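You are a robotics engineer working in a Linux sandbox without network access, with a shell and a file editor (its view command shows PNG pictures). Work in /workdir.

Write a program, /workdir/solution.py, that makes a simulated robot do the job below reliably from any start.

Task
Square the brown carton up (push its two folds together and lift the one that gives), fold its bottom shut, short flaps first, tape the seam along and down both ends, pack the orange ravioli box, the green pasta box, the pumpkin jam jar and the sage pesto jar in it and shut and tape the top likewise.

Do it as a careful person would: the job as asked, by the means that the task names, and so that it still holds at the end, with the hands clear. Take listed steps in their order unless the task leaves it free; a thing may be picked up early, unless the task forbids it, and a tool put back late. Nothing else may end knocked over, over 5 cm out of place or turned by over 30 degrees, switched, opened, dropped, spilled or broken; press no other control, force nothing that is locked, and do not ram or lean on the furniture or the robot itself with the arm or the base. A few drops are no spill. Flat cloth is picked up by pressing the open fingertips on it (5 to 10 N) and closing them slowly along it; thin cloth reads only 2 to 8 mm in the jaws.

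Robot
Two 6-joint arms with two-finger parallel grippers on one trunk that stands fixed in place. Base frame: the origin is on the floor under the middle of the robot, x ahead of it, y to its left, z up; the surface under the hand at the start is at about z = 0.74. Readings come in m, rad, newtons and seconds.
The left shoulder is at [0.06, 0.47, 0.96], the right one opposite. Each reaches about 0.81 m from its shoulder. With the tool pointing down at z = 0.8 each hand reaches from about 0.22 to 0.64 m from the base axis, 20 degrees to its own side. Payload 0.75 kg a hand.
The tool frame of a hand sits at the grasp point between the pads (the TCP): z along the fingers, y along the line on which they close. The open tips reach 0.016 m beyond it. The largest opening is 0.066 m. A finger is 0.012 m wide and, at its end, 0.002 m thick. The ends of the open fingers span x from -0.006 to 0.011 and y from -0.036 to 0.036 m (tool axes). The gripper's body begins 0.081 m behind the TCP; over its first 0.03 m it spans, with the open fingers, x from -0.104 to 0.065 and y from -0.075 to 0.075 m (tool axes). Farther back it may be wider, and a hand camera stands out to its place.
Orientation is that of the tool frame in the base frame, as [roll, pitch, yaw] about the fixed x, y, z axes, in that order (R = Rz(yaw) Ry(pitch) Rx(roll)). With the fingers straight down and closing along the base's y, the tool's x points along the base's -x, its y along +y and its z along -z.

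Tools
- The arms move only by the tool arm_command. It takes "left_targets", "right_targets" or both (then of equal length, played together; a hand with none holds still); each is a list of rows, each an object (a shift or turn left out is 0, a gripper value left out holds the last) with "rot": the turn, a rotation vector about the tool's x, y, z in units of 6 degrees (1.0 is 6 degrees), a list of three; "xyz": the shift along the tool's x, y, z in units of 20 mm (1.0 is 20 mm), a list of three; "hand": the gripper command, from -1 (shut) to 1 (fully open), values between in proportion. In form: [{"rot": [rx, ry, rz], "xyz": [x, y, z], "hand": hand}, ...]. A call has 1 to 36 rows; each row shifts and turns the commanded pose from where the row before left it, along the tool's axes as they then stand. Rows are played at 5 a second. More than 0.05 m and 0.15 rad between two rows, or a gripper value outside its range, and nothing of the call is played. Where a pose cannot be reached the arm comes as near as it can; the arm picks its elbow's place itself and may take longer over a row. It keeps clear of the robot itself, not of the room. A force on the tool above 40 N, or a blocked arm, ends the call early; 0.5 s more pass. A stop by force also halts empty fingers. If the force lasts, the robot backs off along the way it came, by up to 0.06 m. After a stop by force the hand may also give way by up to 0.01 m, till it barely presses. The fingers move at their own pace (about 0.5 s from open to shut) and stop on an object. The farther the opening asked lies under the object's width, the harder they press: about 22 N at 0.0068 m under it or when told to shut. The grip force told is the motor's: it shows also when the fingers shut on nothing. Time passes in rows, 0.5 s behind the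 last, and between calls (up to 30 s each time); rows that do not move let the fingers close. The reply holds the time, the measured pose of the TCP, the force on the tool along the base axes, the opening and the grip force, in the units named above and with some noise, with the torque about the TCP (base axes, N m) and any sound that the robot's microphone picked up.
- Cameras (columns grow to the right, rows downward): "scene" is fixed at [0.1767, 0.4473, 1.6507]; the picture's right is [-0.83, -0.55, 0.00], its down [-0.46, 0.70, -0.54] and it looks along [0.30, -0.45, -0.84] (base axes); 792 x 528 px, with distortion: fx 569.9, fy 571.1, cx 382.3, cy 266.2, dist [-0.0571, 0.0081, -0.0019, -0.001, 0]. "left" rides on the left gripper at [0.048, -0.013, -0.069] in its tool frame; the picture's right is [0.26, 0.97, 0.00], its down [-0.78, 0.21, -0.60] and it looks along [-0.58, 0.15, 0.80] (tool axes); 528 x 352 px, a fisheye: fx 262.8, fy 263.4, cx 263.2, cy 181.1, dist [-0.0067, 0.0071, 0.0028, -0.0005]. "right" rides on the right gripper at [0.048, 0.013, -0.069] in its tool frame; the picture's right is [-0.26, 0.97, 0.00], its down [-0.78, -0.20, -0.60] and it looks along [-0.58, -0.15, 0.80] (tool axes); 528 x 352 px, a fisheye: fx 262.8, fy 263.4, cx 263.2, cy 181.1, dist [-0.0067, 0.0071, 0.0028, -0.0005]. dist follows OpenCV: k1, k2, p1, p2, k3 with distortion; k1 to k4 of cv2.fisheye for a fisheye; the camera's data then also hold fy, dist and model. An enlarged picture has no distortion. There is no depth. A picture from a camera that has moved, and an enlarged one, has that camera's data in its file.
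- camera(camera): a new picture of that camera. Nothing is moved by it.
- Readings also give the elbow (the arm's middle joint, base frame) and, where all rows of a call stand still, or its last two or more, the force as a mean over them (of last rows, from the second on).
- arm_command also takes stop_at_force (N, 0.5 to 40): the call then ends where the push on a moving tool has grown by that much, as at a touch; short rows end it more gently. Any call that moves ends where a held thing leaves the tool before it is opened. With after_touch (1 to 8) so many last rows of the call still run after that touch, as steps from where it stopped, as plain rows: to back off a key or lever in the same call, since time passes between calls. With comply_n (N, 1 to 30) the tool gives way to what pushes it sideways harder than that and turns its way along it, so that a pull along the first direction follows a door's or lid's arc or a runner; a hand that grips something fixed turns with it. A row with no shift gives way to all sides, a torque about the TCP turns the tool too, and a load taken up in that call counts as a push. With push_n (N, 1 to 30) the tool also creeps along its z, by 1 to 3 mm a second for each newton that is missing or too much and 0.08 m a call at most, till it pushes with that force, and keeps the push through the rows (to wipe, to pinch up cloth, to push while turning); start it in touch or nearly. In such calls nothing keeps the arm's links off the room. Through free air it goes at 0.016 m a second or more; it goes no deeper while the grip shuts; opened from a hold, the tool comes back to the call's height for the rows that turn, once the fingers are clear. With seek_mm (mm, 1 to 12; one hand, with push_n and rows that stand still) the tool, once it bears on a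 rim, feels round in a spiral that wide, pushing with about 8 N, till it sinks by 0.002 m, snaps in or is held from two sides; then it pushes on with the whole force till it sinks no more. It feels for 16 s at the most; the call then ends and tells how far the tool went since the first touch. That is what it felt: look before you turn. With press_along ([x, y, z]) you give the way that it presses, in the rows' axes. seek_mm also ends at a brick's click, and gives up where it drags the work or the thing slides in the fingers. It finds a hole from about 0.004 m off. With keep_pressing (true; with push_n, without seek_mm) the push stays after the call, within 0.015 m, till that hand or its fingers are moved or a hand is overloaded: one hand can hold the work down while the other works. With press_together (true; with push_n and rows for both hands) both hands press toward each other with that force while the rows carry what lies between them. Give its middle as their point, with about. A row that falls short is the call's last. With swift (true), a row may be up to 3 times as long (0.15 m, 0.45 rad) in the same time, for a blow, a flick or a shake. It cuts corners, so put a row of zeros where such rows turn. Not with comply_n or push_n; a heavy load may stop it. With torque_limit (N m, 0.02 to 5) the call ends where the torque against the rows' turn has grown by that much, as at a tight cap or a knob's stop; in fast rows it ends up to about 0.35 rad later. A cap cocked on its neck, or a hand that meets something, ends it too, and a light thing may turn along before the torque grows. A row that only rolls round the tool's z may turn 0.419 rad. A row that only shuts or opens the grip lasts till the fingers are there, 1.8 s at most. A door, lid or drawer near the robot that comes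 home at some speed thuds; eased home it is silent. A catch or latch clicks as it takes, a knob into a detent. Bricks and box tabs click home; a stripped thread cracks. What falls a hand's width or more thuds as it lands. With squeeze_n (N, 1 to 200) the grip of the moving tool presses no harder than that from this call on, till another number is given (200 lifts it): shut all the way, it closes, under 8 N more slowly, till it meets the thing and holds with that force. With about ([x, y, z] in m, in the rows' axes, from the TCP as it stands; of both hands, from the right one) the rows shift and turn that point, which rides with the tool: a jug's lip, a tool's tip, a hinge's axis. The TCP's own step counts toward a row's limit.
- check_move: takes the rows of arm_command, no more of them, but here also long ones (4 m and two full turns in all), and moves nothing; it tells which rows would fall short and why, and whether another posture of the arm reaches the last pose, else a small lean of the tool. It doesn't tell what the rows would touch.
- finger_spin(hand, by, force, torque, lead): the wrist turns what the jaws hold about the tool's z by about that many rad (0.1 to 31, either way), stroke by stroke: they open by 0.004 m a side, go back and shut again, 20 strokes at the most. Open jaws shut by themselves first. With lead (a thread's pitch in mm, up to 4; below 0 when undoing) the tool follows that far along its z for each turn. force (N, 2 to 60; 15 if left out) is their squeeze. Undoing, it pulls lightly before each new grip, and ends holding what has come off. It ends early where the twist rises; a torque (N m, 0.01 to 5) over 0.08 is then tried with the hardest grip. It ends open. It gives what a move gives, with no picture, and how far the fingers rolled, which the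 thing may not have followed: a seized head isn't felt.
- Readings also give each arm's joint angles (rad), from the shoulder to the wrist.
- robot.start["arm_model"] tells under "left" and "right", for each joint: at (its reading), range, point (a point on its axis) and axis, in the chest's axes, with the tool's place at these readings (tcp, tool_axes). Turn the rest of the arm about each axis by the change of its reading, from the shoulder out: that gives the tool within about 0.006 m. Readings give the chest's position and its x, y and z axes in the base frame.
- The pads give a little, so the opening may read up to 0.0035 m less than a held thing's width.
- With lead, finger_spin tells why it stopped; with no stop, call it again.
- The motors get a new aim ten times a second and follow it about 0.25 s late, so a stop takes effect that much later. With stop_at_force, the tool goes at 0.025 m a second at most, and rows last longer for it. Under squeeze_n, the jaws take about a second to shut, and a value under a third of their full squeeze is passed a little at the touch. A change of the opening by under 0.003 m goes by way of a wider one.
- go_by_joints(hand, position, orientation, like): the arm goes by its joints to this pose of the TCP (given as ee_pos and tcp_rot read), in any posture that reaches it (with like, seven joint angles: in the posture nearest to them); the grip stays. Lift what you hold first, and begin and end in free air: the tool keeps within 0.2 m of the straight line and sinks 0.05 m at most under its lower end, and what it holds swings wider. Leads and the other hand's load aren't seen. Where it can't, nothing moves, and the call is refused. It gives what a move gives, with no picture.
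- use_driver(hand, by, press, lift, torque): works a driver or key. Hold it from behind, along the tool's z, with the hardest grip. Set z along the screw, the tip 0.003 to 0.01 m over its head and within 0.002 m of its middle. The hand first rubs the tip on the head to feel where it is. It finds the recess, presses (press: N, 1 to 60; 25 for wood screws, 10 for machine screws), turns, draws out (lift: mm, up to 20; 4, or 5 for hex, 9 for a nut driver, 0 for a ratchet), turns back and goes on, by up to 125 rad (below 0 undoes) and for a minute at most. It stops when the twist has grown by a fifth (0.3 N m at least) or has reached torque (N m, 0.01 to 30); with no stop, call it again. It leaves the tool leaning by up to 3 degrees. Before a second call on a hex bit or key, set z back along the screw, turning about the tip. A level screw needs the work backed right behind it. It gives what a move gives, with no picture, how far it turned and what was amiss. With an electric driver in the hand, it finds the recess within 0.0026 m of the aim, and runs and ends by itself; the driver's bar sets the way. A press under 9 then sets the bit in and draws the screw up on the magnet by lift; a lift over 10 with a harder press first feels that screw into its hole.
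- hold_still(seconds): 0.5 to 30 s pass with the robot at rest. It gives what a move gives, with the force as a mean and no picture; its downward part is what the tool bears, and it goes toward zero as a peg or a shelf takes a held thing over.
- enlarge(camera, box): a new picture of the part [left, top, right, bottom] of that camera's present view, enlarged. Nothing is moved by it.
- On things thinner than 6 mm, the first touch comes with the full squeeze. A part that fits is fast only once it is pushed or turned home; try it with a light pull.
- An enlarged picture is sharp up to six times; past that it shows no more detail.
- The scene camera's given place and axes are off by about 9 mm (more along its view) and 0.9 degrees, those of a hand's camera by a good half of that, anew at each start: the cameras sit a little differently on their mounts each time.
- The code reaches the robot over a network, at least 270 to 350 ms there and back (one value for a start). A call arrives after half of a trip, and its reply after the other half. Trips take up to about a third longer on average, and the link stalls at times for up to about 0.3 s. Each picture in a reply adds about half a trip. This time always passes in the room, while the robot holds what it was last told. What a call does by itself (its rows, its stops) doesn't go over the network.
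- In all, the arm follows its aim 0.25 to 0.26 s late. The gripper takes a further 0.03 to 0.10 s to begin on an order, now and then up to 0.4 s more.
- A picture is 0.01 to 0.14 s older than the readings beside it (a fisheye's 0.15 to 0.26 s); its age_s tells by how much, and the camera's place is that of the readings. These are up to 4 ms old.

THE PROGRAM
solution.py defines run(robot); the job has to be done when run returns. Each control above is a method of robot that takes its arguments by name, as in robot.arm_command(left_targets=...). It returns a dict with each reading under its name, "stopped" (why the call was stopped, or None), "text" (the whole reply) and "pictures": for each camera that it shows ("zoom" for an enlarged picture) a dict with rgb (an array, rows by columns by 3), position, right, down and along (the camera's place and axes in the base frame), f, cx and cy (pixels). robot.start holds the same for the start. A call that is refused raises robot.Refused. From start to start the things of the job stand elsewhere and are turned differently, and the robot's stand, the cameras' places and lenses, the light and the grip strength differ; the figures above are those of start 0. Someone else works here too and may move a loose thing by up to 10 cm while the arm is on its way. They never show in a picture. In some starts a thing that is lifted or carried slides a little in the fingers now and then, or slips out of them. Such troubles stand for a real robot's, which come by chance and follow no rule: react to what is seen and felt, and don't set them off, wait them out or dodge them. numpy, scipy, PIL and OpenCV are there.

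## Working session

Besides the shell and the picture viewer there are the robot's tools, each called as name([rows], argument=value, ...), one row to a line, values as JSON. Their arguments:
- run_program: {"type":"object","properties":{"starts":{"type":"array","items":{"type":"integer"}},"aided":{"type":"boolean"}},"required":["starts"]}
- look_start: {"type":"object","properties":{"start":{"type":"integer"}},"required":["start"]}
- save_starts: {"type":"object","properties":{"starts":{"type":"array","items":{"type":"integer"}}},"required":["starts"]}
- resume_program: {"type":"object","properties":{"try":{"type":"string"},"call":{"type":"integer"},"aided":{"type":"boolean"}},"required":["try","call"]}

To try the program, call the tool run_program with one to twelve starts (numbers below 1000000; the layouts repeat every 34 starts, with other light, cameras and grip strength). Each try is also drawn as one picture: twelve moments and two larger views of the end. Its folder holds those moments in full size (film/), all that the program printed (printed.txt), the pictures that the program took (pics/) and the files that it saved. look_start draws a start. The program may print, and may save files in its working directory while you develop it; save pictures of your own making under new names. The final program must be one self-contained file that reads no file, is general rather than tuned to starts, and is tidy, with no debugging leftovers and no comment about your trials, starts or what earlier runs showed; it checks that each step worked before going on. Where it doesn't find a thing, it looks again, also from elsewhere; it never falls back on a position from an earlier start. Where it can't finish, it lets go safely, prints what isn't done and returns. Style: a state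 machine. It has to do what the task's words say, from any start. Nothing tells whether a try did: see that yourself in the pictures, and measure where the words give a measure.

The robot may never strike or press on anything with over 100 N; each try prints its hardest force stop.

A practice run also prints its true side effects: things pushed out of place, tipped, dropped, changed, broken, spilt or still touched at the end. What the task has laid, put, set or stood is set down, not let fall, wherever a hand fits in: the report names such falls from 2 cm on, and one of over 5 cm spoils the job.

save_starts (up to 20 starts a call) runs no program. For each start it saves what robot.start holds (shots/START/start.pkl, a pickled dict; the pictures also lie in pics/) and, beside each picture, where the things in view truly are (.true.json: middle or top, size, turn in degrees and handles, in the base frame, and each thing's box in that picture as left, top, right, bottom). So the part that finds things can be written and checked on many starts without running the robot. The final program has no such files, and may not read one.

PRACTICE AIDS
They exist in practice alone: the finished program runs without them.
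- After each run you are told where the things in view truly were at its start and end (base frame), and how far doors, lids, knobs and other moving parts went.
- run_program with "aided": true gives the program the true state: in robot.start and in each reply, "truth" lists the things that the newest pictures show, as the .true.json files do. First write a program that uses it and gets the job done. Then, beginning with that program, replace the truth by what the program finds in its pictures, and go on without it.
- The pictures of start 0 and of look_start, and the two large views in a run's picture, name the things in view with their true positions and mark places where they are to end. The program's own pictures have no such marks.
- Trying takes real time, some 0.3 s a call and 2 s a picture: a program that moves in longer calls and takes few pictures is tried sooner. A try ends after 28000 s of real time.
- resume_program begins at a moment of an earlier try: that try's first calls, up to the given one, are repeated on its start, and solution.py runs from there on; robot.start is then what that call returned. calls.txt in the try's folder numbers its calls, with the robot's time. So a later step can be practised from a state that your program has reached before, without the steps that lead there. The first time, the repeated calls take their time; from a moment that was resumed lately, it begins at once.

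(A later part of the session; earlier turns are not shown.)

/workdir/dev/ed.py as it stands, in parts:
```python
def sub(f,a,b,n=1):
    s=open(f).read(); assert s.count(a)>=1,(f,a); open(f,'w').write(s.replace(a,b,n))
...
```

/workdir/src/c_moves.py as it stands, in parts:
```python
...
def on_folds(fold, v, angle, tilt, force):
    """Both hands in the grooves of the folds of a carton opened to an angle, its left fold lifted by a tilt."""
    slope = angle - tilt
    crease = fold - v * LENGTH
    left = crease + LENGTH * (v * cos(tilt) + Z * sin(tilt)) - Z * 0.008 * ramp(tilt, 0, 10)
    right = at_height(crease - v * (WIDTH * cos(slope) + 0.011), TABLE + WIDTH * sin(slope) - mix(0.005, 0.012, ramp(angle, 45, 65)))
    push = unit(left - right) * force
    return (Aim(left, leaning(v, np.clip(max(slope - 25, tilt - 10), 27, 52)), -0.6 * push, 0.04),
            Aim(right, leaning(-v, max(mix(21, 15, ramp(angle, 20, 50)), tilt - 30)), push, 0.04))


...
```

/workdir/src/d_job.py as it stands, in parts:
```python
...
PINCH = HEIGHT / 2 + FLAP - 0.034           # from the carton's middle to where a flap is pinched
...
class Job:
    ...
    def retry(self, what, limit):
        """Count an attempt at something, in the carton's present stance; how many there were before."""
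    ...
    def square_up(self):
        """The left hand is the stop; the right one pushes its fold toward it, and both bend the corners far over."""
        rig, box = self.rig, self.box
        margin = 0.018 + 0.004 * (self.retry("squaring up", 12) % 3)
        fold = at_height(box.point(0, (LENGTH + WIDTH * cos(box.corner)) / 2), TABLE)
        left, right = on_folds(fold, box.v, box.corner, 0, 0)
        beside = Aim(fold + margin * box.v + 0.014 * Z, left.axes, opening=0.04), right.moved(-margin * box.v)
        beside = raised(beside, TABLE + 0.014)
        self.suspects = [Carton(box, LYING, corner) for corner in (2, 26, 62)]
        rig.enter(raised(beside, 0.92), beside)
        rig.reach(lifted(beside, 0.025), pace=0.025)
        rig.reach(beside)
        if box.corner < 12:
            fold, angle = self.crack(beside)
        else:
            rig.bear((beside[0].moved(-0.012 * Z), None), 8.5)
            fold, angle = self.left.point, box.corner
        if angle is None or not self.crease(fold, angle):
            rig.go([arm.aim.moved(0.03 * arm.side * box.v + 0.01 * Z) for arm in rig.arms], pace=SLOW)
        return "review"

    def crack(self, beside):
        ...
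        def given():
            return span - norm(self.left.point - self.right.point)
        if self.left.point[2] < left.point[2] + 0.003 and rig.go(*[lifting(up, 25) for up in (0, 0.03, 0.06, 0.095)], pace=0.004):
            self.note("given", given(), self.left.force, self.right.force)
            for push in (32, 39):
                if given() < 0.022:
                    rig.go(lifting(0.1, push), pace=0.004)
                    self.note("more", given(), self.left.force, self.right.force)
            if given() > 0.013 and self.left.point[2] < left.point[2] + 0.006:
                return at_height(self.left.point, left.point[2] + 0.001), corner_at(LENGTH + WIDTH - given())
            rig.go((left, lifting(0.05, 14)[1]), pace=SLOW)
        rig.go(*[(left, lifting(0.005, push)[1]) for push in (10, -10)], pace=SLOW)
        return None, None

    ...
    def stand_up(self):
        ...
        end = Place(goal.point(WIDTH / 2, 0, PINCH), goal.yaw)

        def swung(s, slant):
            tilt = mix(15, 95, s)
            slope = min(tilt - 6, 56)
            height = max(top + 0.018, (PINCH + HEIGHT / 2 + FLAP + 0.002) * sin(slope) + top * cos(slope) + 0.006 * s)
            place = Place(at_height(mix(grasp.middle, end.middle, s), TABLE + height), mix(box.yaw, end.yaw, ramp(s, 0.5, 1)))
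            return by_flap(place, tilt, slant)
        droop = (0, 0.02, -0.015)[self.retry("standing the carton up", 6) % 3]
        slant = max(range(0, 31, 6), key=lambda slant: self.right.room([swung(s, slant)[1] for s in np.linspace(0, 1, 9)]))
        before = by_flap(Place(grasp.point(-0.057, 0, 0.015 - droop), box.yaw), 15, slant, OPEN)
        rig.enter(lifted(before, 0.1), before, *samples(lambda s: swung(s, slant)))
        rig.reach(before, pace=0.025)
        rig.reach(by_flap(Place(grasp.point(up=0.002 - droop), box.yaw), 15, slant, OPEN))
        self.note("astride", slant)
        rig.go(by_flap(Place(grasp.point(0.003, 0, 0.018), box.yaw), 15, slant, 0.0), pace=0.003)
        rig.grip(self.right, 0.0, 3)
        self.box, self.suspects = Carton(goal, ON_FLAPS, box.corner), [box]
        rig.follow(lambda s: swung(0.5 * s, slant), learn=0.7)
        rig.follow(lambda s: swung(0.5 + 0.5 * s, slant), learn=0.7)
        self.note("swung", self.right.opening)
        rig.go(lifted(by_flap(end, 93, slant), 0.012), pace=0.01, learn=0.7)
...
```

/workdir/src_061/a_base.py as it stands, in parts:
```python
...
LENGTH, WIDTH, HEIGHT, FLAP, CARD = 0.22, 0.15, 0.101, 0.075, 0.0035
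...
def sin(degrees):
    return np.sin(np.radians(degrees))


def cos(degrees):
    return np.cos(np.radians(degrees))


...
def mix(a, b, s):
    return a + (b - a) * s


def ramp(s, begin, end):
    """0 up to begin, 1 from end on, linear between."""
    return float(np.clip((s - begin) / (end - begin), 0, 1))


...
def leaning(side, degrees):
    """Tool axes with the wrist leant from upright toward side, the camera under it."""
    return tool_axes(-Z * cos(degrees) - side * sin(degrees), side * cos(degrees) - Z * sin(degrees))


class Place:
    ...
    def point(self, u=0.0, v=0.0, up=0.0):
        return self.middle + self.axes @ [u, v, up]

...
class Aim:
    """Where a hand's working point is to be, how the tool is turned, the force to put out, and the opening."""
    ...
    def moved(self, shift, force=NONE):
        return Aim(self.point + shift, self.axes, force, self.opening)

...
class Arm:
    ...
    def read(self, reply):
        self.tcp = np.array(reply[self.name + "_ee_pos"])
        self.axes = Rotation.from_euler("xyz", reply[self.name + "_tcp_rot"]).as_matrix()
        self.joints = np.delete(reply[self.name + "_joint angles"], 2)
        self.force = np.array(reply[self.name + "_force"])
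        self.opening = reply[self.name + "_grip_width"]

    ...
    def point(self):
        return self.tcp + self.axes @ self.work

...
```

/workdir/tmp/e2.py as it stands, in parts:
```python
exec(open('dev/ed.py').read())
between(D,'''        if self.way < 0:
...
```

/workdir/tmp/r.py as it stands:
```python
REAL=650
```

View /workdir/tmp/a.png

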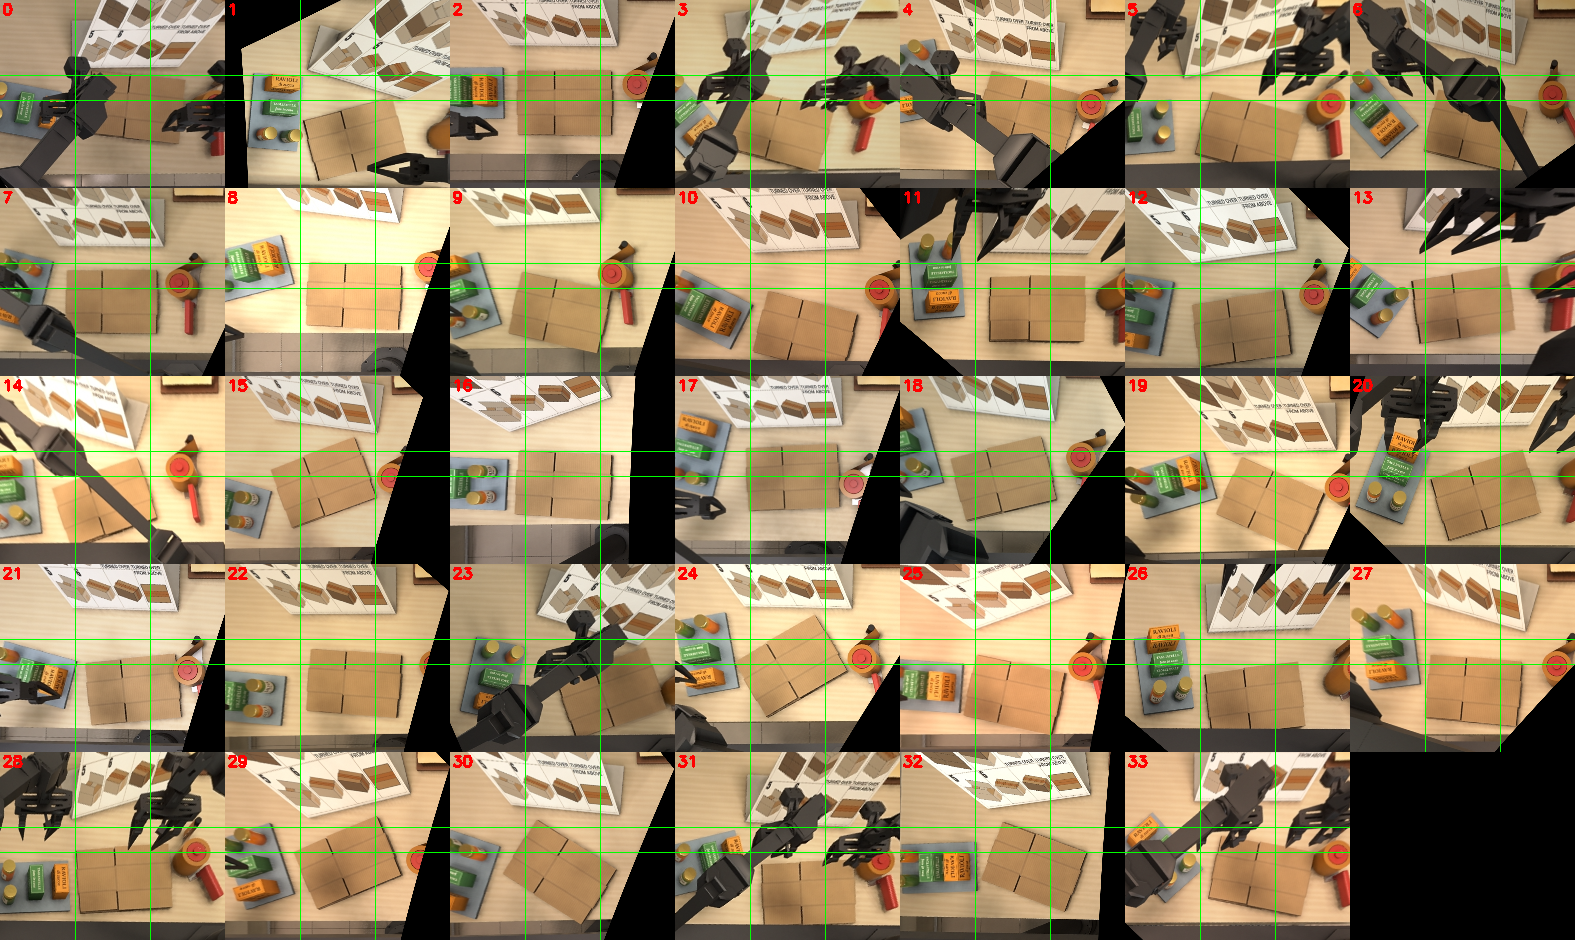

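```bash
cd /workdir && cat dev/ed.py && cat > tmp/e.py <<'E'
exec(open('dev/ed.py').read())
sub(C,'''    return (Aim(left, leaning(v, np.clip(max(slope - 25, tilt - 10), 27, 52)), -0.6 * push, 0.04),
            Aim(right, leaning(-v, max(mix(21, 15, ramp(angle, 20, 50)), tilt - 30)), push, 0.04))''',
'''    return (Aim(left, leaning(v, np.clip(max(slope - 33, tilt - 10), 22, 52)), -0.6 * push - Z * force * ramp(tilt, 3, 0), 0.04),
            Aim(right, leaning(-v, max(15, tilt - 30)), push, 0.04))''')
sub(D,'''        margin = 0.018 + 0.004 * (self.retry("squaring up", 12) % 3)
''','''        margin, lean = ((0.018, 21), (0.022, 17), (0.026, 24))[self.retry("squaring up", 12) % 3]
''')
sub(D,"Aim(fold + margin * box.v + 0.014 * Z, left.axes, opening=0.04), right.moved(-margin * box.v)","Aim(fold + margin * box.v + 0.014 * Z, leaning(box.v, lean), opening=0.04), right.moved(-margin * box.v)")
sub(D,"        left, right = on_folds(fold, box.v, box.corner, 0, 0)\n","        right = on_folds(fold, box.v, box.corner, 0, 0)[1]\n")
sub(D,"if given() > 0.013 and self.left","if 0.013 < given() < 0.037 and self.left")
sub(D,'''            height = max(top + 0.018, (PINCH + HEIGHT / 2 + FLAP + 0.002) * sin(slope) + top * cos(slope) + 0.006 * s)
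''','''            diagonal = (PINCH + HEIGHT / 2 + FLAP) * sin(slope) + mix(top, WIDTH + CARD, ramp(s, 0, 0.4)) * cos(slope)
            height = max(top + 0.018, diagonal + 0.02 * ramp(s, 0.1, 0.6))
''')
sub(D,'''        droop = (0, 0.02, -0.015)[self.retry("standing the carton up", 6) % 3]
''','''        up = max((0.002, -0.012, 0.017)[self.retry("standing the carton up", 6) % 3], 0.891 - grasp.middle[2])
''')
sub(D,"grasp.point(-0.057, 0, 0.015 - droop)","grasp.point(-0.057, 0, up + 0.013)")
sub(D,"grasp.point(up=0.002 - droop)","grasp.point(up=up)")
exec(open('dev/ed.py').read().split('#END')[-1]) if False else None
E
python3 tmp/e.py && grep -n "up = max" -B3 -A12 src/d_job.py | cut -c1-150 && ./mk && timeout 500 python3 dev/fake.py 16 4 | tail -8
```

```text
def sub(f,a,b,n=1):
    s=open(f).read(); assert s.count(a)>=1,(f,a); open(f,'w').write(s.replace(a,b,n))
def between(f,a,b,new):
    s=open(f).read(); i=s.index(a); j=s.index(b,i) if b else len(s); open(f,'w').write(s[:i]+new+s[j:])
A,B,C,D='src/a_base.py','src/b_eyes.py','src/c_moves.py','src/d_job.py'
257-            height = max(top + 0.018, diagonal + 0.02 * ramp(s, 0.1, 0.6))
258-            place = Place(at_height(mix(grasp.middle, end.middle, s), TABLE + height), mix(box.yaw, end.yaw, ramp(s, 0.5, 1)))
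259-            return by_flap(place, tilt, slant)
260:        up = max((0.002, -0.012, 0.017)[self.retry("standing the carton up", 6) % 3], 0.891 - grasp.middle[2])
261-        slant = max(range(0, 31, 6), key=lambda slant: self.right.room([swung(s, slant)[1] for s in np.linspace(0, 1, 9)]))
262-        before = by_flap(Place(grasp.point(-0.057, 0, up + 0.013), box.yaw), 15, slant, OPEN)
263-        rig.enter(lifted(before, 0.1), before, *samples(lambda s: swung(s, slant)))
264-        rig.reach(before, pace=0.025)
265-        rig.reach(by_flap(Place(grasp.point(up=up), box.yaw), 15, slant, OPEN))
266-        self.note("astride", slant)
267-        rig.go(by_flap(Place(grasp.point(0.003, 0, 0.018), box.yaw), 15, slant, 0.0), pace=0.003)
268-        rig.grip(self.right, 0.0, 3)
269-        self.box, self.suspects = Carton(goal, ON_FLAPS, box.corner), [box]
270-        rig.follow(lambda s: swung(0.5 * s, slant), learn=0.7)
271-        rig.follow(lambda s: swung(0.5 + 0.5 * s, slant), learn=0.7)
272-        self.note("swung", self.right.opening)
FAKE 16 done 625 s 288 calls == report > None [288] 625s 10r
FAKE 4 left flip 1328 [ 0.84  0.5   1.86 -1.07 -0.63  2.3 ]
FAKE 4 left flip 1338 [ 0.23 -0.48  2.01 -0.    1.61  0.23]
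FAKE 4 done 3619 s 2366 calls == report > None [2377] 3619s 16r
```

```bash
cd /workdir && cat dev/fake.py | head -70; timeout 300 python3 dev/fake.py 16 >/dev/null; ls -t out.txt tmp/out.txt 2>/dev/null; f=$(ls -t out.txt tmp/out.txt tmp/*/out.txt 2>/dev/null | head -1); tail -30 $f | cut -c1-140
```

```text
# dry run of solution.py against a kinematic stand-in: fake.py START... | fake.py -r
import sys,glob,pickle,runpy,os,json,io,contextlib,numpy as np
sys.path.insert(0,'/workdir/dev'); import lib0 as L
from scipy.spatial.transform import Rotation as Rot
class Fake:
    class Refused(Exception): pass
    def __init__(s,a):
        log=[]
        if a=='-r':
            run,n=open('/workdir/tmp/resume').read().split(); log=[e for e in pickle.load(open(f"/workdir/{run}/log.pkl","rb"))["log"] if e[0]<=int(n)]; a=run.split('start')[-1]
        s.st=st=int(a); s.start=pickle.load(open(f'/workdir/shots/{st%34}/start.pkl','rb')); s.pics=dict(s.start['pictures']); s.T={}
        for f in glob.glob(f'/workdir/shots/{st%34}/pics/*.true.json'): s.T.update({t['name']:t for t in json.load(open(f))['things']})
        for e in log: s.start.update(e[3]); s.T.update({t['name']:t for t in e[3].get('truth',[])})
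        s.start['truth']=list(s.T.values()); s.r=dict(s.start); s.clock=0; s.n=0; s.said=set()
        s.P={h:(np.array(s.r[h+'_ee_pos']),Rot.from_euler('xyz',s.r[h+'_tcp_rot']).as_matrix()) for h in L.SIDES}
        s.q={h:np.array(s.r[h+'_joint angles'])[[0,1,3,4,5,6]] for h in L.SIDES}
    def reply(s,dt=0.4,**k):
        s.clock+=dt; r=dict(s.r,text='',stopped=None,clock=s.clock,pictures={}); r.update(k)
        for h in L.SIDES:
            r[h+'_ee_pos']=s.P[h][0].tolist(); r[h+'_tcp_rot']=Rot.from_matrix(s.P[h][1]).as_euler('xyz').tolist(); q=s.q[h].tolist(); r[h+'_joint angles']=q[:2]+[0]+q[2:]
        return r
    def say(s,key,*t):
        if key not in s.said: s.said.add(key); print('FAKE',s.st,*key,*t,file=sys.__stdout__)
    def arm_command(s,**k):
        s.n+=1; st=sys._getframe(1)
        while st and st.f_code.co_name!='step': st=st.f_back
        st=st.f_locals['self'].state if st else ''
        for i in range(36):
          for h in L.SIDES:
            rows=k.get(h+'_targets',[])
            if i<len(rows):
                row=rows[i]; d=np.array(row['xyz'])*0.02; w=np.radians(6)*np.array(row['rot']); p,R=s.P[h]
                if 'hand' in row: s.r[h+'_grip_width']=max(0.051,(row['hand']+1)*0.033)
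                if np.linalg.norm(d)>0.05 or np.linalg.norm(w)>0.15: s.say((st,h,'step'),d,w)
                s.P[h]=(p+R@d,R@L.rmat(w)); q=L.ik(h,*s.P[h],near=s.q[h])
                if L.reach(h,*s.P[h])>0.592: s.say((st,h,'reach'),round(L.reach(h,*s.P[h]),3),(s.P[h][0]*1000).round())
                if q is not None:
                    if L.margin(q)<0.03: s.say((st,h,'limit'),q.round(2))
                    if np.abs(q-s.q[h]).max()>0.6: s.say((st,h,'jump'),s.q[h].round(2),q.round(2))
                    s.q[h]=q
        return s.reply(0.85+0.2*max(len(k.get(h+'_targets',[])) for h in L.SIDES))
    def go_by_joints(s,hand,position,orientation,like):
        s.P[hand]=(np.array(position),Rot.from_euler('xyz',orientation).as_matrix()); s.q[hand]=np.delete(like,2); s.say((hand,'flip',s.n),s.q[hand].round(2)); return s.reply(4)
    def camera(s,camera): return s.reply(pictures={camera:s.pics[camera]})
    def enlarge(s,camera,box): return s.reply(pictures={'zoom':s.pics[camera]})
    def hold_still(s,seconds): return s.reply(seconds)
os.chdir("/workdir/tmp"); import signal; signal.alarm(100)
for a in sys.argv[1:]:
    F=Fake(a); G=runpy.run_path('/workdir/solution.py')['run'].__globals__ if 0 else {}
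    exec(compile(open('/workdir/solution.py').read().replace('raise Trouble(f"no succ','raise  Trouble(f"no succ').replace('raise Trouble(','str(').replace('if given() > ','if 1 or given() > '),'solution.py','exec'),G); exec(open('/workdir/dev/fake_eyes.py').read(),G); G['FAKE']=F
    with contextlib.redirect_stdout(io.StringIO()) as o: G['run'](F)
    print('FAKE',a,'done',round(F.clock),'s',F.n,'calls',open('out.txt').read().strip().split('\n')[-1][:60])
tmp/out.txt
== draw_near > square_up [106] 227s 4r
== square_up > review [127] 270s 5r
== review > draw_near [129] 276s 5r
== draw_near > square_up [129] 276s 5r
== square_up > review [148] 317s 5r
== review > draw_near [150] 323s 6r
== draw_near > square_up [150] 323s 6r
== square_up > review [171] 367s 6r
== review > draw_near [173] 373s 6r
== draw_near > square_up [173] 373s 7r
== square_up > review [194] 417s 7r
== review > draw_near [196] 423s 7r
== draw_near > square_up [196] 423s 8r
== square_up > review [215] 464s 8r
== review > draw_near [217] 470s 8r
== draw_near > square_up [217] 470s 9r
== square_up > review [238] 514s 9r
== review > draw_near [240] 520s 9r
== draw_near > square_up [240] 520s 9r
== square_up > review [261] 563s 9r
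== review > draw_near [263] 570s 10r
== draw_near > square_up [263] 570s 10r
== square_up > review [282] 611s 10r
== review > draw_near [284] 617s 10r
== draw_near > square_up [284] 617s 11r
square_up: no success with squaring up
== square_up > recover [284] 617s 11r
== recover > report [288] 625s 11r
Not done: the carton is not squared up; its bottom is not shut and taped; the orange ravioli box is not packed; the green pasta box is not p
== report > None [288] 625s 11r
```

```bash
cd /workdir && sed -i "s/replace('if given() > ','if 1 or given() > ')/replace('if 0.013 < given()','if 1 or 0.013 < given()')/" dev/fake.py && timeout 500 python3 dev/fake.py 16 | tail -12; sed -n 330,440p src/b_eyes.py; cat src/b_look.py
```

```text
FAKE 16 left flip 1332 [ 0.84  0.5   1.86 -1.07 -0.63  2.3 ]
FAKE 16 left flip 1342 [ 0.23 -0.48  2.01 -0.    1.61  0.23]
FAKE 16 done 3617 s 2370 calls == report > None [2381] 3617s 16r

    def learn(self, sight):
        """Take in what a sight has shown of its cameras' errors."""
        gain = self.doubt @ self.link([view.arm for view in sight.views]).T @ np.linalg.inv(sight.doubt)
        self.errors = self.errors + gain @ (sight.errors - sight.expected)
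        self.doubt = self.doubt + gain @ (sight.left_doubt - sight.doubt) @ gain.T + 0.1 * np.diag(np.tile(POSTURE_DOUBT, 2) ** 2)

    def find(self, what, arms, guess, height, distance, locate):
        """Look for a thing with locate(sight, guess), also from elsewhere, and once more if it shows off to a side."""
        for aside in ELSEWHERE:
            aim = Place(guess.middle + aside, guess.yaw)
            for again in (False, True):
                self.last = self.look(arms, at_height(aim.middle, height), distance)
                found = locate(self.last, aim)
                if found is None:
                    break
                if again or norm(level(found.middle - aim.middle)) < 0.06:
                    return found
                aim = found
        raise Trouble(f"the {what} is not to be seen")

    def carton(self, guesses, arms=None, turns=20):
        """The carton, which is expected to be like one of some guesses, and about where the first one is."""
        def locate(sight, aim):
            for view in sight.views:
                self.tables[view.arm.name] = view.table_warmth(*[carton_solid(guess.at(aim)) for guess in guesses])
            return self.tinted(sight, "carton").locate_carton([guess.at(aim) for guess in guesses], range(-turns, turns + 1, 10))
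        pose = (TABLE, 0.52) if guesses[0].corner < 40 else (guesses[0].stance + 0.02, 0.42)
        box = self.find("carton", arms or self.rig.arms, guesses[0], *pose, locate)
        self.learn(self.last)
        return box

    def bare(self, box):
        """Where no tape shows on its way up one end wall, along the seam and down the other, from the middle on."""
        def shade(way, across):
            view = sight.views[int(way < 0)]
            spots = [seen.point(side * u, np.clip(s, -HALF, HALF), HEIGHT / 2 + CARD - max(0, abs(s) - HALF))
                     for side in (1, -1) for u in across for s in (way - 0.004, way, way + 0.004)]
            return np.median([view.sample(layer, view.project(np.array(spots))) for layer in (view.warm, view.light)], axis=1)
        rig = self.rig
        rig.rise(CLEAR)
        rig.enter([viewing(arm, box.point(0, 0.06 * arm.side, HEIGHT / 2), 0.37, arm.side * Y) for arm in rig.arms])
        sight = self.sight(rig.arms)
        seen = self.rigid(sight, "carton", stiff_carton_shape(box), box, [0], 15) or box
        contrasts = [np.abs(shade(way, (0.009, 0.013, 0.017)) - shade(way, (0.036, 0.045, 0.054))).sum() for way in TAPE_WAY]
        self.dbg = contrasts
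        return [way for way, contrast in zip(TAPE_WAY, contrasts) if contrast < (0.11 if abs(way) > HALF else 0.25)]

    def rigid(self, sight, name, shape, guess, yaws, reach, *others):
        """A rigid thing that is known by its colour, or None."""
        values = self.tinted(sight, name, *others).locate(shape, guess.values[:3], yaws, reach)
        return None if values is None else guess.at(Place([*values[:2], 0], values[2]))

    def board(self, names):
        """The board, and the goods on it: two boxes, then two jars, of which the second is the greener one."""
        def locate(sight, aim):
            board, view = self.rigid(sight, "board", BOARD_SHAPE, aim, range(-90, 90, 10), 35), sight.views[0]
            goods.clear()
            for name in names if board else ():
                good = self.good_in(sight, Good(name, board.middle, 0).standing(board), 90, map(good_solid, goods))
                if good is None:
                    return None
                goods.append(good)
            if board and np.less(*[(view.green - 0.25 * view.warm)[view.cover(good_solid(jar))].mean() for jar in goods[:1:-1]]):
                goods[2:] = goods[2].at(goods[3]), goods[3].at(goods[2])
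            return board
        goods = []
        board = self.find("board with its goods", [self.rig.left], Place([0.44, 0.2, TABLE], 0), TABLE, 0.48, locate)
        return board, {good.name: good for good in goods}

    def gun_in(self, sight, guess, turns):
        return self.rigid(sight, "gun", GUN_SHAPE, Place(at_height(guess.middle, GUN_MIDDLE), guess.yaw),
                          range(-turns, turns + 1, 10), 40)

    def gun(self, guess, turns):
        return self.find("tape gun", [self.rig.right], guess, GUN_MIDDLE, 0.4, lambda sight, aim: self.gun_in(sight, aim, turns))

    def good_in(self, sight, guess, turns, others):
        shape = good_shape(guess, sight.views[0].position)
        return self.rigid(sight, guess.name, shape, guess, [0] if guess.round else range(-turns, turns + 1, 10), 45, *others)

    def good(self, arm, guesses, others):
        """A good that is like one of some guesses, wherever the shapes of other things are not."""
        def locate(sight, aim):
            fits = []
            for guess in guesses:
                good = self.good_in(sight, guess.at(aim), 90, others)
                if good:
                    fits.append((sight.merit(good_solid(good)), good))
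            return max(fits, key=lambda fit: fit[0])[1] if fits else None
        return self.find(guesses[0].name, [arm], guesses[0], guesses[0].middle[2], 0.42, locate)

    def roller(self, box):
        """Where the left hand's camera sees the tape gun's roller, but for its place along the seam; or None."""
        right, sight = self.rig.right, self.sight([self.rig.left], 2)
        seen = self.rigid(sight, "carton", stiff_carton_shape(box), box, [0], 12)
        if seen is None:
            return None
        sight = Sight(sight.views, sight.errors, 1e-10 * np.eye(6))
        across, along, up = box.local(right.point)
        axes = right.axes @ HELD_GUN
        tape = tape_shape((sight.views[0].position - right.point) @ axes)
        values = self.tinted(sight, "tape").locate(
            lambda values: tape.placed(turn(box.v, values[2]) @ axes, seen.point(values[0], along, values[1])), [across, up, 0], [-8, 0, 8], 15)
        return None if values is None else box.point(values[0], along, values[1] + 0.007)


# -------------------------------------------------------------------------------------- shapes

STATIONS = (np.arange(10) + 0.5) / 10       # where a line is sampled
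GUN_ROLLER, GUN_ROLL = np.array([0.1415, -0.0505, 0]), np.array([0.036, 0.009, 0])      # in the gun's axes
GUN_MIDDLE = TABLE + 0.029                  # height of the lying gun's axes
ROLLER, ROLL, TAPE = 0.012, 0.054, 0.048    # the radii of these two, and the tape's width


class Shape:
    """Four-cornered faces, which hide what is behind them, and the lines along which edges show."""

    def __init__(self, faces, lines=None):
        self.faces = np.array(faces, float)
        self.lines = sides(self.faces) if lines is None else np.array(lines, float)

    def __add__(self, other):
        return Shape(np.vstack([self.faces, other.faces]), np.vstack([self.lines, other.lines]))

    def placed(self, axes, origin):
        return Shape(self.faces @ axes.T + origin, self.lines @ axes.T + origin)


def sides(polygons):
    return np.stack([polygons, np.roll(polygons, -1, axis=1)], axis=2).reshape(-1, 2, 3)


def points_on(lines, stations=STATIONS):
    return mix(lines[:, :1], lines[:, 1:], stations[:, None]).reshape(-1, 3)


def face(middle, one, other):
    return [middle - one - other, middle + one - other, middle + one + other, middle - one + other]


def block(middle, size):
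    x, y, z = np.diag(size) / 2
    return Shape([face(middle + out, one, other) for out, one, other in ((z, x, y), (x, y, z), (-x, y, z), (y, x, z), (-y, x, z))])


def drum(middle, radius, height, eye=None):
    """An upright cylinder. Its lines are its upper rim or, for an eye, all of its outline."""
    spokes = np.array([[cos(angle), sin(angle), 0] for angle in range(0, 360, 20)]) * radius
    rise, faces = Z * height / 2, []
    for spoke, after in zip(spokes, np.roll(spokes, -1, axis=0)):
        faces.append(face(middle + (spoke + after) / 2, (after - spoke) / 2, rise))
    faces += [face(middle + rise, (spoke + after) / 2, (after - spoke) / 2) for spoke, after in zip(spokes[:9], spokes[1:])]
    lines = sides(np.array([middle + rise + spokes] + [middle - rise + spokes] * (eye is not None)))
    if eye is not None:
        grazing = np.degrees(np.arccos(radius / norm(level(eye - middle))))
        feet = [middle + turn(Z, angle) @ unit(level(eye - middle)) * radius for angle in (grazing, -grazing)]
        lines = np.vstack([lines, [[foot - rise, foot + rise] for foot in feet]])
    return Shape(faces, lines)


def on_table(shape):
    """A rigid shape as a function of its x, y and yaw."""
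    return lambda values: shape.placed(turn(Z, values[2]), [*values[:2], TABLE])


def good_shape(good, eye=None):
    if good.round:
        return lambda values: drum(at_height(values, good.middle[2]), good.size[0] / 2, good.size[2], eye)
    return on_table(block(Z * (good.middle[2] - TABLE), good.size))


def good_solid(good):
    return good_shape(good)(good.values)


def carton_shape(stance):
    """The carton's walls and flaps as a function of its x, y, yaw, corner and four flap angles."""
    def shape(values):
        x, y, yaw, corner, *flaps = values
        across, along, faces = np.array([sin(corner), -cos(corner), 0]) * WIDTH / 2, Y * LENGTH / 2, []
        for middle, half, angle, lower in zip((-across, across, along, -along), (along, along, across, across), flaps,
                                              (0, 0, CARD, CARD)):
            inward = unit(np.array([half[1], -half[0], 0]) * (half[0] * middle[1] - half[1] * middle[0]))
            middle, rise = middle - inward * CARD / 2, Z * (HEIGHT / 2 - lower)
            faces.append(face(middle, half + 0.0012 * unit(half), rise))
            for end, bent in ((1, angle), (-1, 90 * (stance == UPRIGHT))):
                flap = (FLAP + 0.001) / 2 * (end * Z * cos(bent) + inward * sin(bent))
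                faces.append(face(middle + end * rise + flap, half - 0.0023 * unit(half), flap))
        if stance == LYING:
            return Shape(faces).placed(turn(Z, yaw) @ turn(Y, -90), [x, y, TABLE + CARD + WIDTH / 2 * sin(corner)])
        return Shape(faces).placed(turn(Z, yaw), [x, y, stance])
    return shape


def carton_solid(box):
    return carton_shape(box.stance)(box.values)


def stiff_carton_shape(box):
    """A carton as a function of its x, y and yaw alone."""
    return lambda values: carton_shape(box.stance)([*values, *box.values[3:]])


def finger_shape(opening):
    """The fingers, in the tool's axes."""
    faces = []
    for side in (1, -1):
        end, root = (np.array([[0.002 + x * half, side * (opening / 2 + y), z] for x, y in ((1, 0), (1, thick), (-1, thick), (-1, 0))])
                     for half, thick, z in ((0.005, 0.003, 0.016), (0.027, 0.032, -0.064)))
        faces += [[end[k], end[k - 1], root[k - 1], root[k]] for k in range(4)]
    return Shape(faces)


def tape_shape(eye):
    """The tape on the gun, from its roll to its roller, about the roller in the gun's axes."""
    roll, way = GUN_ROLL - GUN_ROLLER, unit(GUN_ROLLER - GUN_ROLL)
    out = turn(Z, np.degrees(np.arccos((ROLL - ROLLER) / norm(roll)))) @ way
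    first, last = roll + ROLL * out, ROLLER * out
    web = Shape([face((first + last) / 2, (last - first) / 2, Z * TAPE / 2)])
    return drum(NONE, ROLLER, TAPE, eye) + drum(roll, ROLL, TAPE, eye) + Shape(web.faces, web.lines[::2])


BOARD_SHAPE = on_table(Shape([face(BOARD * Z, 0.1 * X, 0.15 * Y)]))
GUN_SHAPE = on_table(block(np.array([-0.089, -0.0167, 0.029]), [0.128, 0.02, 0.04]) + drum(GUN_ROLL + 0.052 * Z, 0.038, 0.002))
```

```bash
cd /workdir && echo "REAL=4300" > tmp/r.py && ./mk tmp/r.py && cp -r src src_063
```

```text
(no output)
```

run_program(starts=[35,40,44,45,49,51,53,55,57,58,60,64], aided=true)

```text
start 35: the program ran to its end; ended at 515 s after 238 calls; force stops 1, the hardest at 40 N; side effects: none; picture: runs/063_start35/film.png
truly, at the start (base frame, m): brown carton middle [0.341, -0.163, 0.742], turned -75.0 degrees; orange ravioli box middle [0.569, 0.083, 0.768], turned -94.0 degrees; brown carton inside top [0.297, -0.175, 0.818], turned -75.0 degrees; green pasta box middle [0.474, 0.09, 0.768], turned -94.0 degrees; pumpkin jam jar middle [0.373, 0.145, 0.772], turned -94.0 degrees; sage pesto jar middle [0.366, 0.049, 0.772], turned -94.0 degrees; brown carton left wall middle [0.331, -0.129, 0.748], turned to 2.0 degrees (shut 90.0, open 0.0); brown carton left top flap middle [0.413, -0.106, 0.748], turned to 0.0 degrees (shut 90.0, open 0.0); brown carton front top flap middle [0.426, -0.139, 0.742], turned to 0.0 degrees (shut 90.0, open 0.0); brown carton back wall middle [0.38, -0.307, 0.751], turned to 178.0 degrees (shut 90.0, open 0.0); brown carton left bottom flap middle [0.249, -0.151, 0.748], turned to 0.0 degrees (shut 90.0, open 0.0); brown carton front bottom flap middle [0.255, -0.186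, 0.742], turned to 0.0 degrees (shut 90.0, open 0.0); brown carton back top flap middle [0.466, -0.284, 0.751], turned to 0.0 degrees (shut 90.0, open 0.0); brown carton back bottom flap middle [0.295, -0.331, 0.751], turned to 0.0 degrees (shut 90.0, open 0.0); gift board middle [0.464, 0.09, 0.744], turned -94.0 degrees; carton leaflet middle [0.676, -0.268, 0.873], turned -105.0 degrees
truly, at the end (base frame, m): brown carton middle [0.376, -0.299, 0.866], turned 55.0 degrees; orange ravioli box middle [0.569, 0.084, 0.768], turned -94.0 degrees; brown carton inside top [0.313, -0.255, 0.911], turned 55.0 degrees; green pasta box middle [0.474, 0.091, 0.768], turned -94.0 degrees; pumpkin jam jar middle [0.373, 0.146, 0.772], turned -94.0 degrees; sage pesto jar middle [0.366, 0.05, 0.772], turned -94.0 degrees; brown carton back wall middle [0.259, -0.199, 0.866], turned to 96.1 degrees (shut 90.0, open 0.0); brown carton back top flap middle [0.26, -0.199, 0.778], turned to 0.6 degrees (shut 90.0, open 0.0); brown carton back bottom flap middle [0.267, -0.204, 0.954], turned to 14.2 degrees (shut 90.0, open 0.0); brown carton left wall middle [0.253, -0.341, 0.866], turned to 83.9 degrees (shut 90.0, open 0.0); brown carton left bottom flap middle [0.254, -0.34, 0.951], turned to 1.4 degrees (shut 90.0, open 0.0); brown carton right bottom flap middle [0.381, -0.158, 0.951], turned to 1.0 degrees (shut 90.0, open 0.0); brown carton right wall middle [0.382, -0.157, 0.866], turned to 83.9 degrees (shut 90.0, open 0.0); brown carton right top flap middle [0.382, -0.157, 0.782], turned to -1.2 degrees (shut 90.0, open 0.0); brown carton front top flap middle [0.375, -0.299, 0.778], turned to 0.8 degrees (shut 90.0, open 0.0); brown carton front bottom flap middle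 [0.375, -0.299, 0.955], turned to 0.9 degrees (shut 90.0, open 0.0)
truly, parts that move: brown carton left wall turns from 90 (shut) to 0 (open) degrees: 2 at the start, 2 to 135 on the way, 83.9 at the end; brown carton left top flap turns from 90 (shut) to 0 (open) degrees: 0 at the start, 0 to 0 on the way, 0 at the end; brown carton front top flap turns from 90 (shut) to 0 (open) degrees: 0 at the start, -1.1 to 1.3 on the way, 0.8 at the end; brown carton back wall turns from 90 (shut) to 0 (open) degrees: 178 at the start, 45 to 178 on the way, 96.1 at the end; brown carton left bottom flap turns from 90 (shut) to 0 (open) degrees: 0 at the start, 0 to 1.9 on the way, 1.4 at the end; brown carton front bottom flap turns from 90 (shut) to 0 (open) degrees: 0 at the start, -1.9 to 1.5 on the way, 0.9 at the end; brown carton back top flap turns from 90 (shut) to 0 (open) degrees: 0 at the start, -0.8 to 6 on the way, 0.6 at the end; brown carton back bottom flap turns from 90 (shut) to 0 (open) degrees: 0 at the start, -8.7 to 23.2 on the way, 14.2 at the end

start 40: the program ran to its end; ended at 2656 s after 1531 calls; force stops 9, the hardest at 63 N; side effects: none; picture: runs/063_start40/film.png
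truly, at the start (base frame, m): brown carton middle [0.398, -0.121, 0.742], turned -104.0 degrees; orange ravioli box middle [0.371, 0.139, 0.768], turned 132.0 degrees; brown carton inside top [0.354, -0.111, 0.818], turned -104.0 degrees; green pasta box middle [0.442, 0.202, 0.768], turned 132.0 degrees; pumpkin jam jar middle [0.552, 0.237, 0.772], turned 132.0 degrees; sage pesto jar middle [0.488, 0.308, 0.772], turned 132.0 degrees; brown carton left bottom flap middle [0.323, -0.067, 0.748], turned to 0.0 degrees (shut 90.0, open 0.0); brown carton front bottom flap middle [0.311, -0.1, 0.742], turned to 0.0 degrees (shut 90.0, open 0.0); brown carton left wall middle [0.406, -0.087, 0.748], turned to 2.0 degrees (shut 90.0, open 0.0); gift board middle [0.449, 0.209, 0.744], turned 132.0 degrees; brown carton back bottom flap middle [0.276, -0.246, 0.751], turned to 0.0 degrees (shut 90.0, open 0.0); brown carton left top flap middle [0.489, -0.107, 0.748], turned to 0.0 degrees (shut 90.0, open 0.0); brown carton back wall middle [0.362, -0.267, 0.751], turned to 178.0 degrees (shut 90.0, open 0.0); brown carton front top flap middle [0.484, -0.142, 0.742], turned to 0.0 degrees (shut 90.0, open 0.0); brown carton back top flap middle [0.449, -0.288, 0.751], turned to 0.0 degrees (shut 90.0, open 0.0)
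truly, at the end (base frame, m): brown carton middle [0.415, -0.115, 0.792], turned -43.0 degrees; orange ravioli box middle [0.349, -0.166, 0.763], turned 44.0 degrees; green pasta box middle [0.417, -0.231, 0.767], turned 44.0 degrees; pumpkin jam jar middle [0.407, -0.173, 0.799], turned -158.0 degrees; sage pesto jar middle [0.34, -0.201, 0.807], turned -160.0 degrees; brown carton back top flap middle [0.305, -0.223, 0.881], turned to -0.9 degrees (shut 90.0, open 0.0); brown carton right top flap middle [0.419, -0.222, 0.86], turned to 57.7 degrees (shut 90.0, open 0.0); brown carton back wall middle [0.305, -0.223, 0.792], turned to 87.6 degrees (shut 90.0, open 0.0); brown carton right wall middle [0.442, -0.246, 0.792], turned to 92.4 degrees (shut 90.0, open 0.0); brown carton left top flap middle [0.304, -0.118, 0.853], turned to 68.1 degrees (shut 90.0, open 0.0); red tape gun middle [0.464, -0.521, 0.769], turned 27.0 degrees; brown carton right bottom flap middle [0.415, -0.218, 0.745], turned to 89.7 degrees (shut 90.0, open 0.0); gift board middle [0.449, 0.209, 0.744], turned 132.0 degrees; brown carton front top flap middle [0.439, -0.091, 0.861], turned to -62.2 degrees (shut 90.0, open 0.0); brown carton left wall middle [0.279, -0.092, 0.792], turned to 92.4 degrees (shut 90.0, open 0.0); brown carton left bottom flap middle [0.306, -0.119, 0.745], turned to 89.8 degrees (shut 90.0, open 0.0)
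truly, parts that move: brown carton left bottom flap turns from 90 (shut) to 0 (open) degrees: 0 at the start, 0 to 132.1 on the way, 89.8 at the end; brown carton front bottom flap turns from 90 (shut) to 0 (open) degrees: 0 at the start, -1.8 to 90.3 on the way, 90 at the end; brown carton left wall turns from 90 (shut) to 0 (open) degrees: 2 at the start, 2 to 135 on the way, 92.4 at the end; brown carton back bottom flap turns from 90 (shut) to 0 (open) degrees: 0 at the start, -5 to 90.6 on the way, 90 at the end; brown carton left top flap turns from 90 (shut) to 0 (open) degrees: 0 at the start, 0 to 119.9 on the way, 68.1 at the end; brown carton back wall turns from 90 (shut) to 0 (open) degrees: 178 at the start, 45 to 178 on the way, 87.6 at the end; brown carton front top flap turns from 90 (shut) to 0 (open) degrees: 0 at the start, -107.6 to 3.5 on the way, -62.2 at the end; brown carton back top flap turns from 90 (shut) to 0 (open) degrees: 0 at the start, -5.7 to 4.6 on the way, -0.9 at the end

start 44: the program ran to its end; ended at 1729 s after 986 calls; force stops 2, the hardest at 40 N; side effects: none; picture: runs/063_start44/film.png
truly, at the start (base frame, m): brown carton middle [0.323, -0.17, 0.742], turned -104.0 degrees; orange ravioli box middle [0.345, 0.051, 0.768], turned 154.0 degrees; brown carton inside top [0.279, -0.159, 0.818], turned -104.0 degrees; green pasta box middle [0.387, 0.136, 0.768], turned 154.0 degrees; pumpkin jam jar middle [0.476, 0.21, 0.772], turned 154.0 degrees; sage pesto jar middle [0.39, 0.252, 0.772], turned 154.0 degrees; gift board middle [0.391, 0.145, 0.744], turned 154.0 degrees; brown carton left top flap middle [0.413, -0.157, 0.748], turned to 0.0 degrees (shut 90.0, open 0.0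); brown carton front top flap middle [0.409, -0.192, 0.742], turned to 0.0 degrees (shut 90.0, open 0.0); brown carton left wall middle [0.331, -0.136, 0.748], turned to 2.0 degrees (shut 90.0, open 0.0); brown carton back top flap middle [0.373, -0.337, 0.751], turned to 0.0 degrees (shut 90.0, open 0.0); brown carton back wall middle [0.286, -0.316, 0.751], turned to 178.0 degrees (shut 90.0, open 0.0); brown carton left bottom flap middle [0.249, -0.116, 0.748], turned to 0.0 degrees (shut 90.0, open 0.0); brown carton front bottom flap middle [0.236, -0.149, 0.742], turned to 0.0 degrees (shut 90.0, open 0.0); brown carton right top flap middle [0.36, -0.37, 0.744], turned to -0.0 degrees (shut 90.0, open 0.0); brown carton right wall middle [0.278, -0.35, 0.744], turned to 2.0 degrees (shut 90.0, open 0.0)
truly, at the end (base frame, m): brown carton middle [0.444, -0.216, 0.792], turned -92.0 degrees; orange ravioli box middle [0.37, -0.157, 0.772], turned -176.0 degrees; brown carton inside top [0.364, -0.213, 0.753], turned -92.0 degrees; green pasta box middle [0.256, -0.053, 0.76], turned 154.0 degrees; pumpkin jam jar middle [0.476, 0.21, 0.772], turned 154.0 degrees; sage pesto jar middle [0.39, 0.252, 0.772], turned 154.0 degrees; brown carton right top flap middle [0.37, -0.328, 0.883], turned to 0.0 degrees (shut 90.0, open 0.0); brown carton back top flap middle [0.297, -0.217, 0.892], turned to -0.9 degrees (shut 90.0, open 0.0); brown carton right wall middle [0.364, -0.328, 0.798], turned to 87.6 degrees (shut 90.0, open 0.0); brown carton back wall middle [0.291, -0.217, 0.804], turned to 92.4 degrees (shut 90.0, open 0.0); brown carton right bottom flap middle [0.36, -0.29, 0.751], turned to 89.7 degrees (shut 90.0, open 0.0); brown carton front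 top flap middle [0.484, -0.217, 0.854], turned to -69.4 degrees (shut 90.0, open 0.0); red tape gun middle [0.421, -0.551, 0.769], turned -3.0 degrees; brown carton back bottom flap middle [0.325, -0.218, 0.75], turned to 89.8 degrees (shut 90.0, open 0.0); brown carton left top flap middle [0.377, -0.105, 0.883], turned to 0.0 degrees (shut 90.0, open 0.0); brown carton front bottom flap middle [0.402, -0.214, 0.742], turned to 85.8 degrees (shut 90.0, open 0.0)
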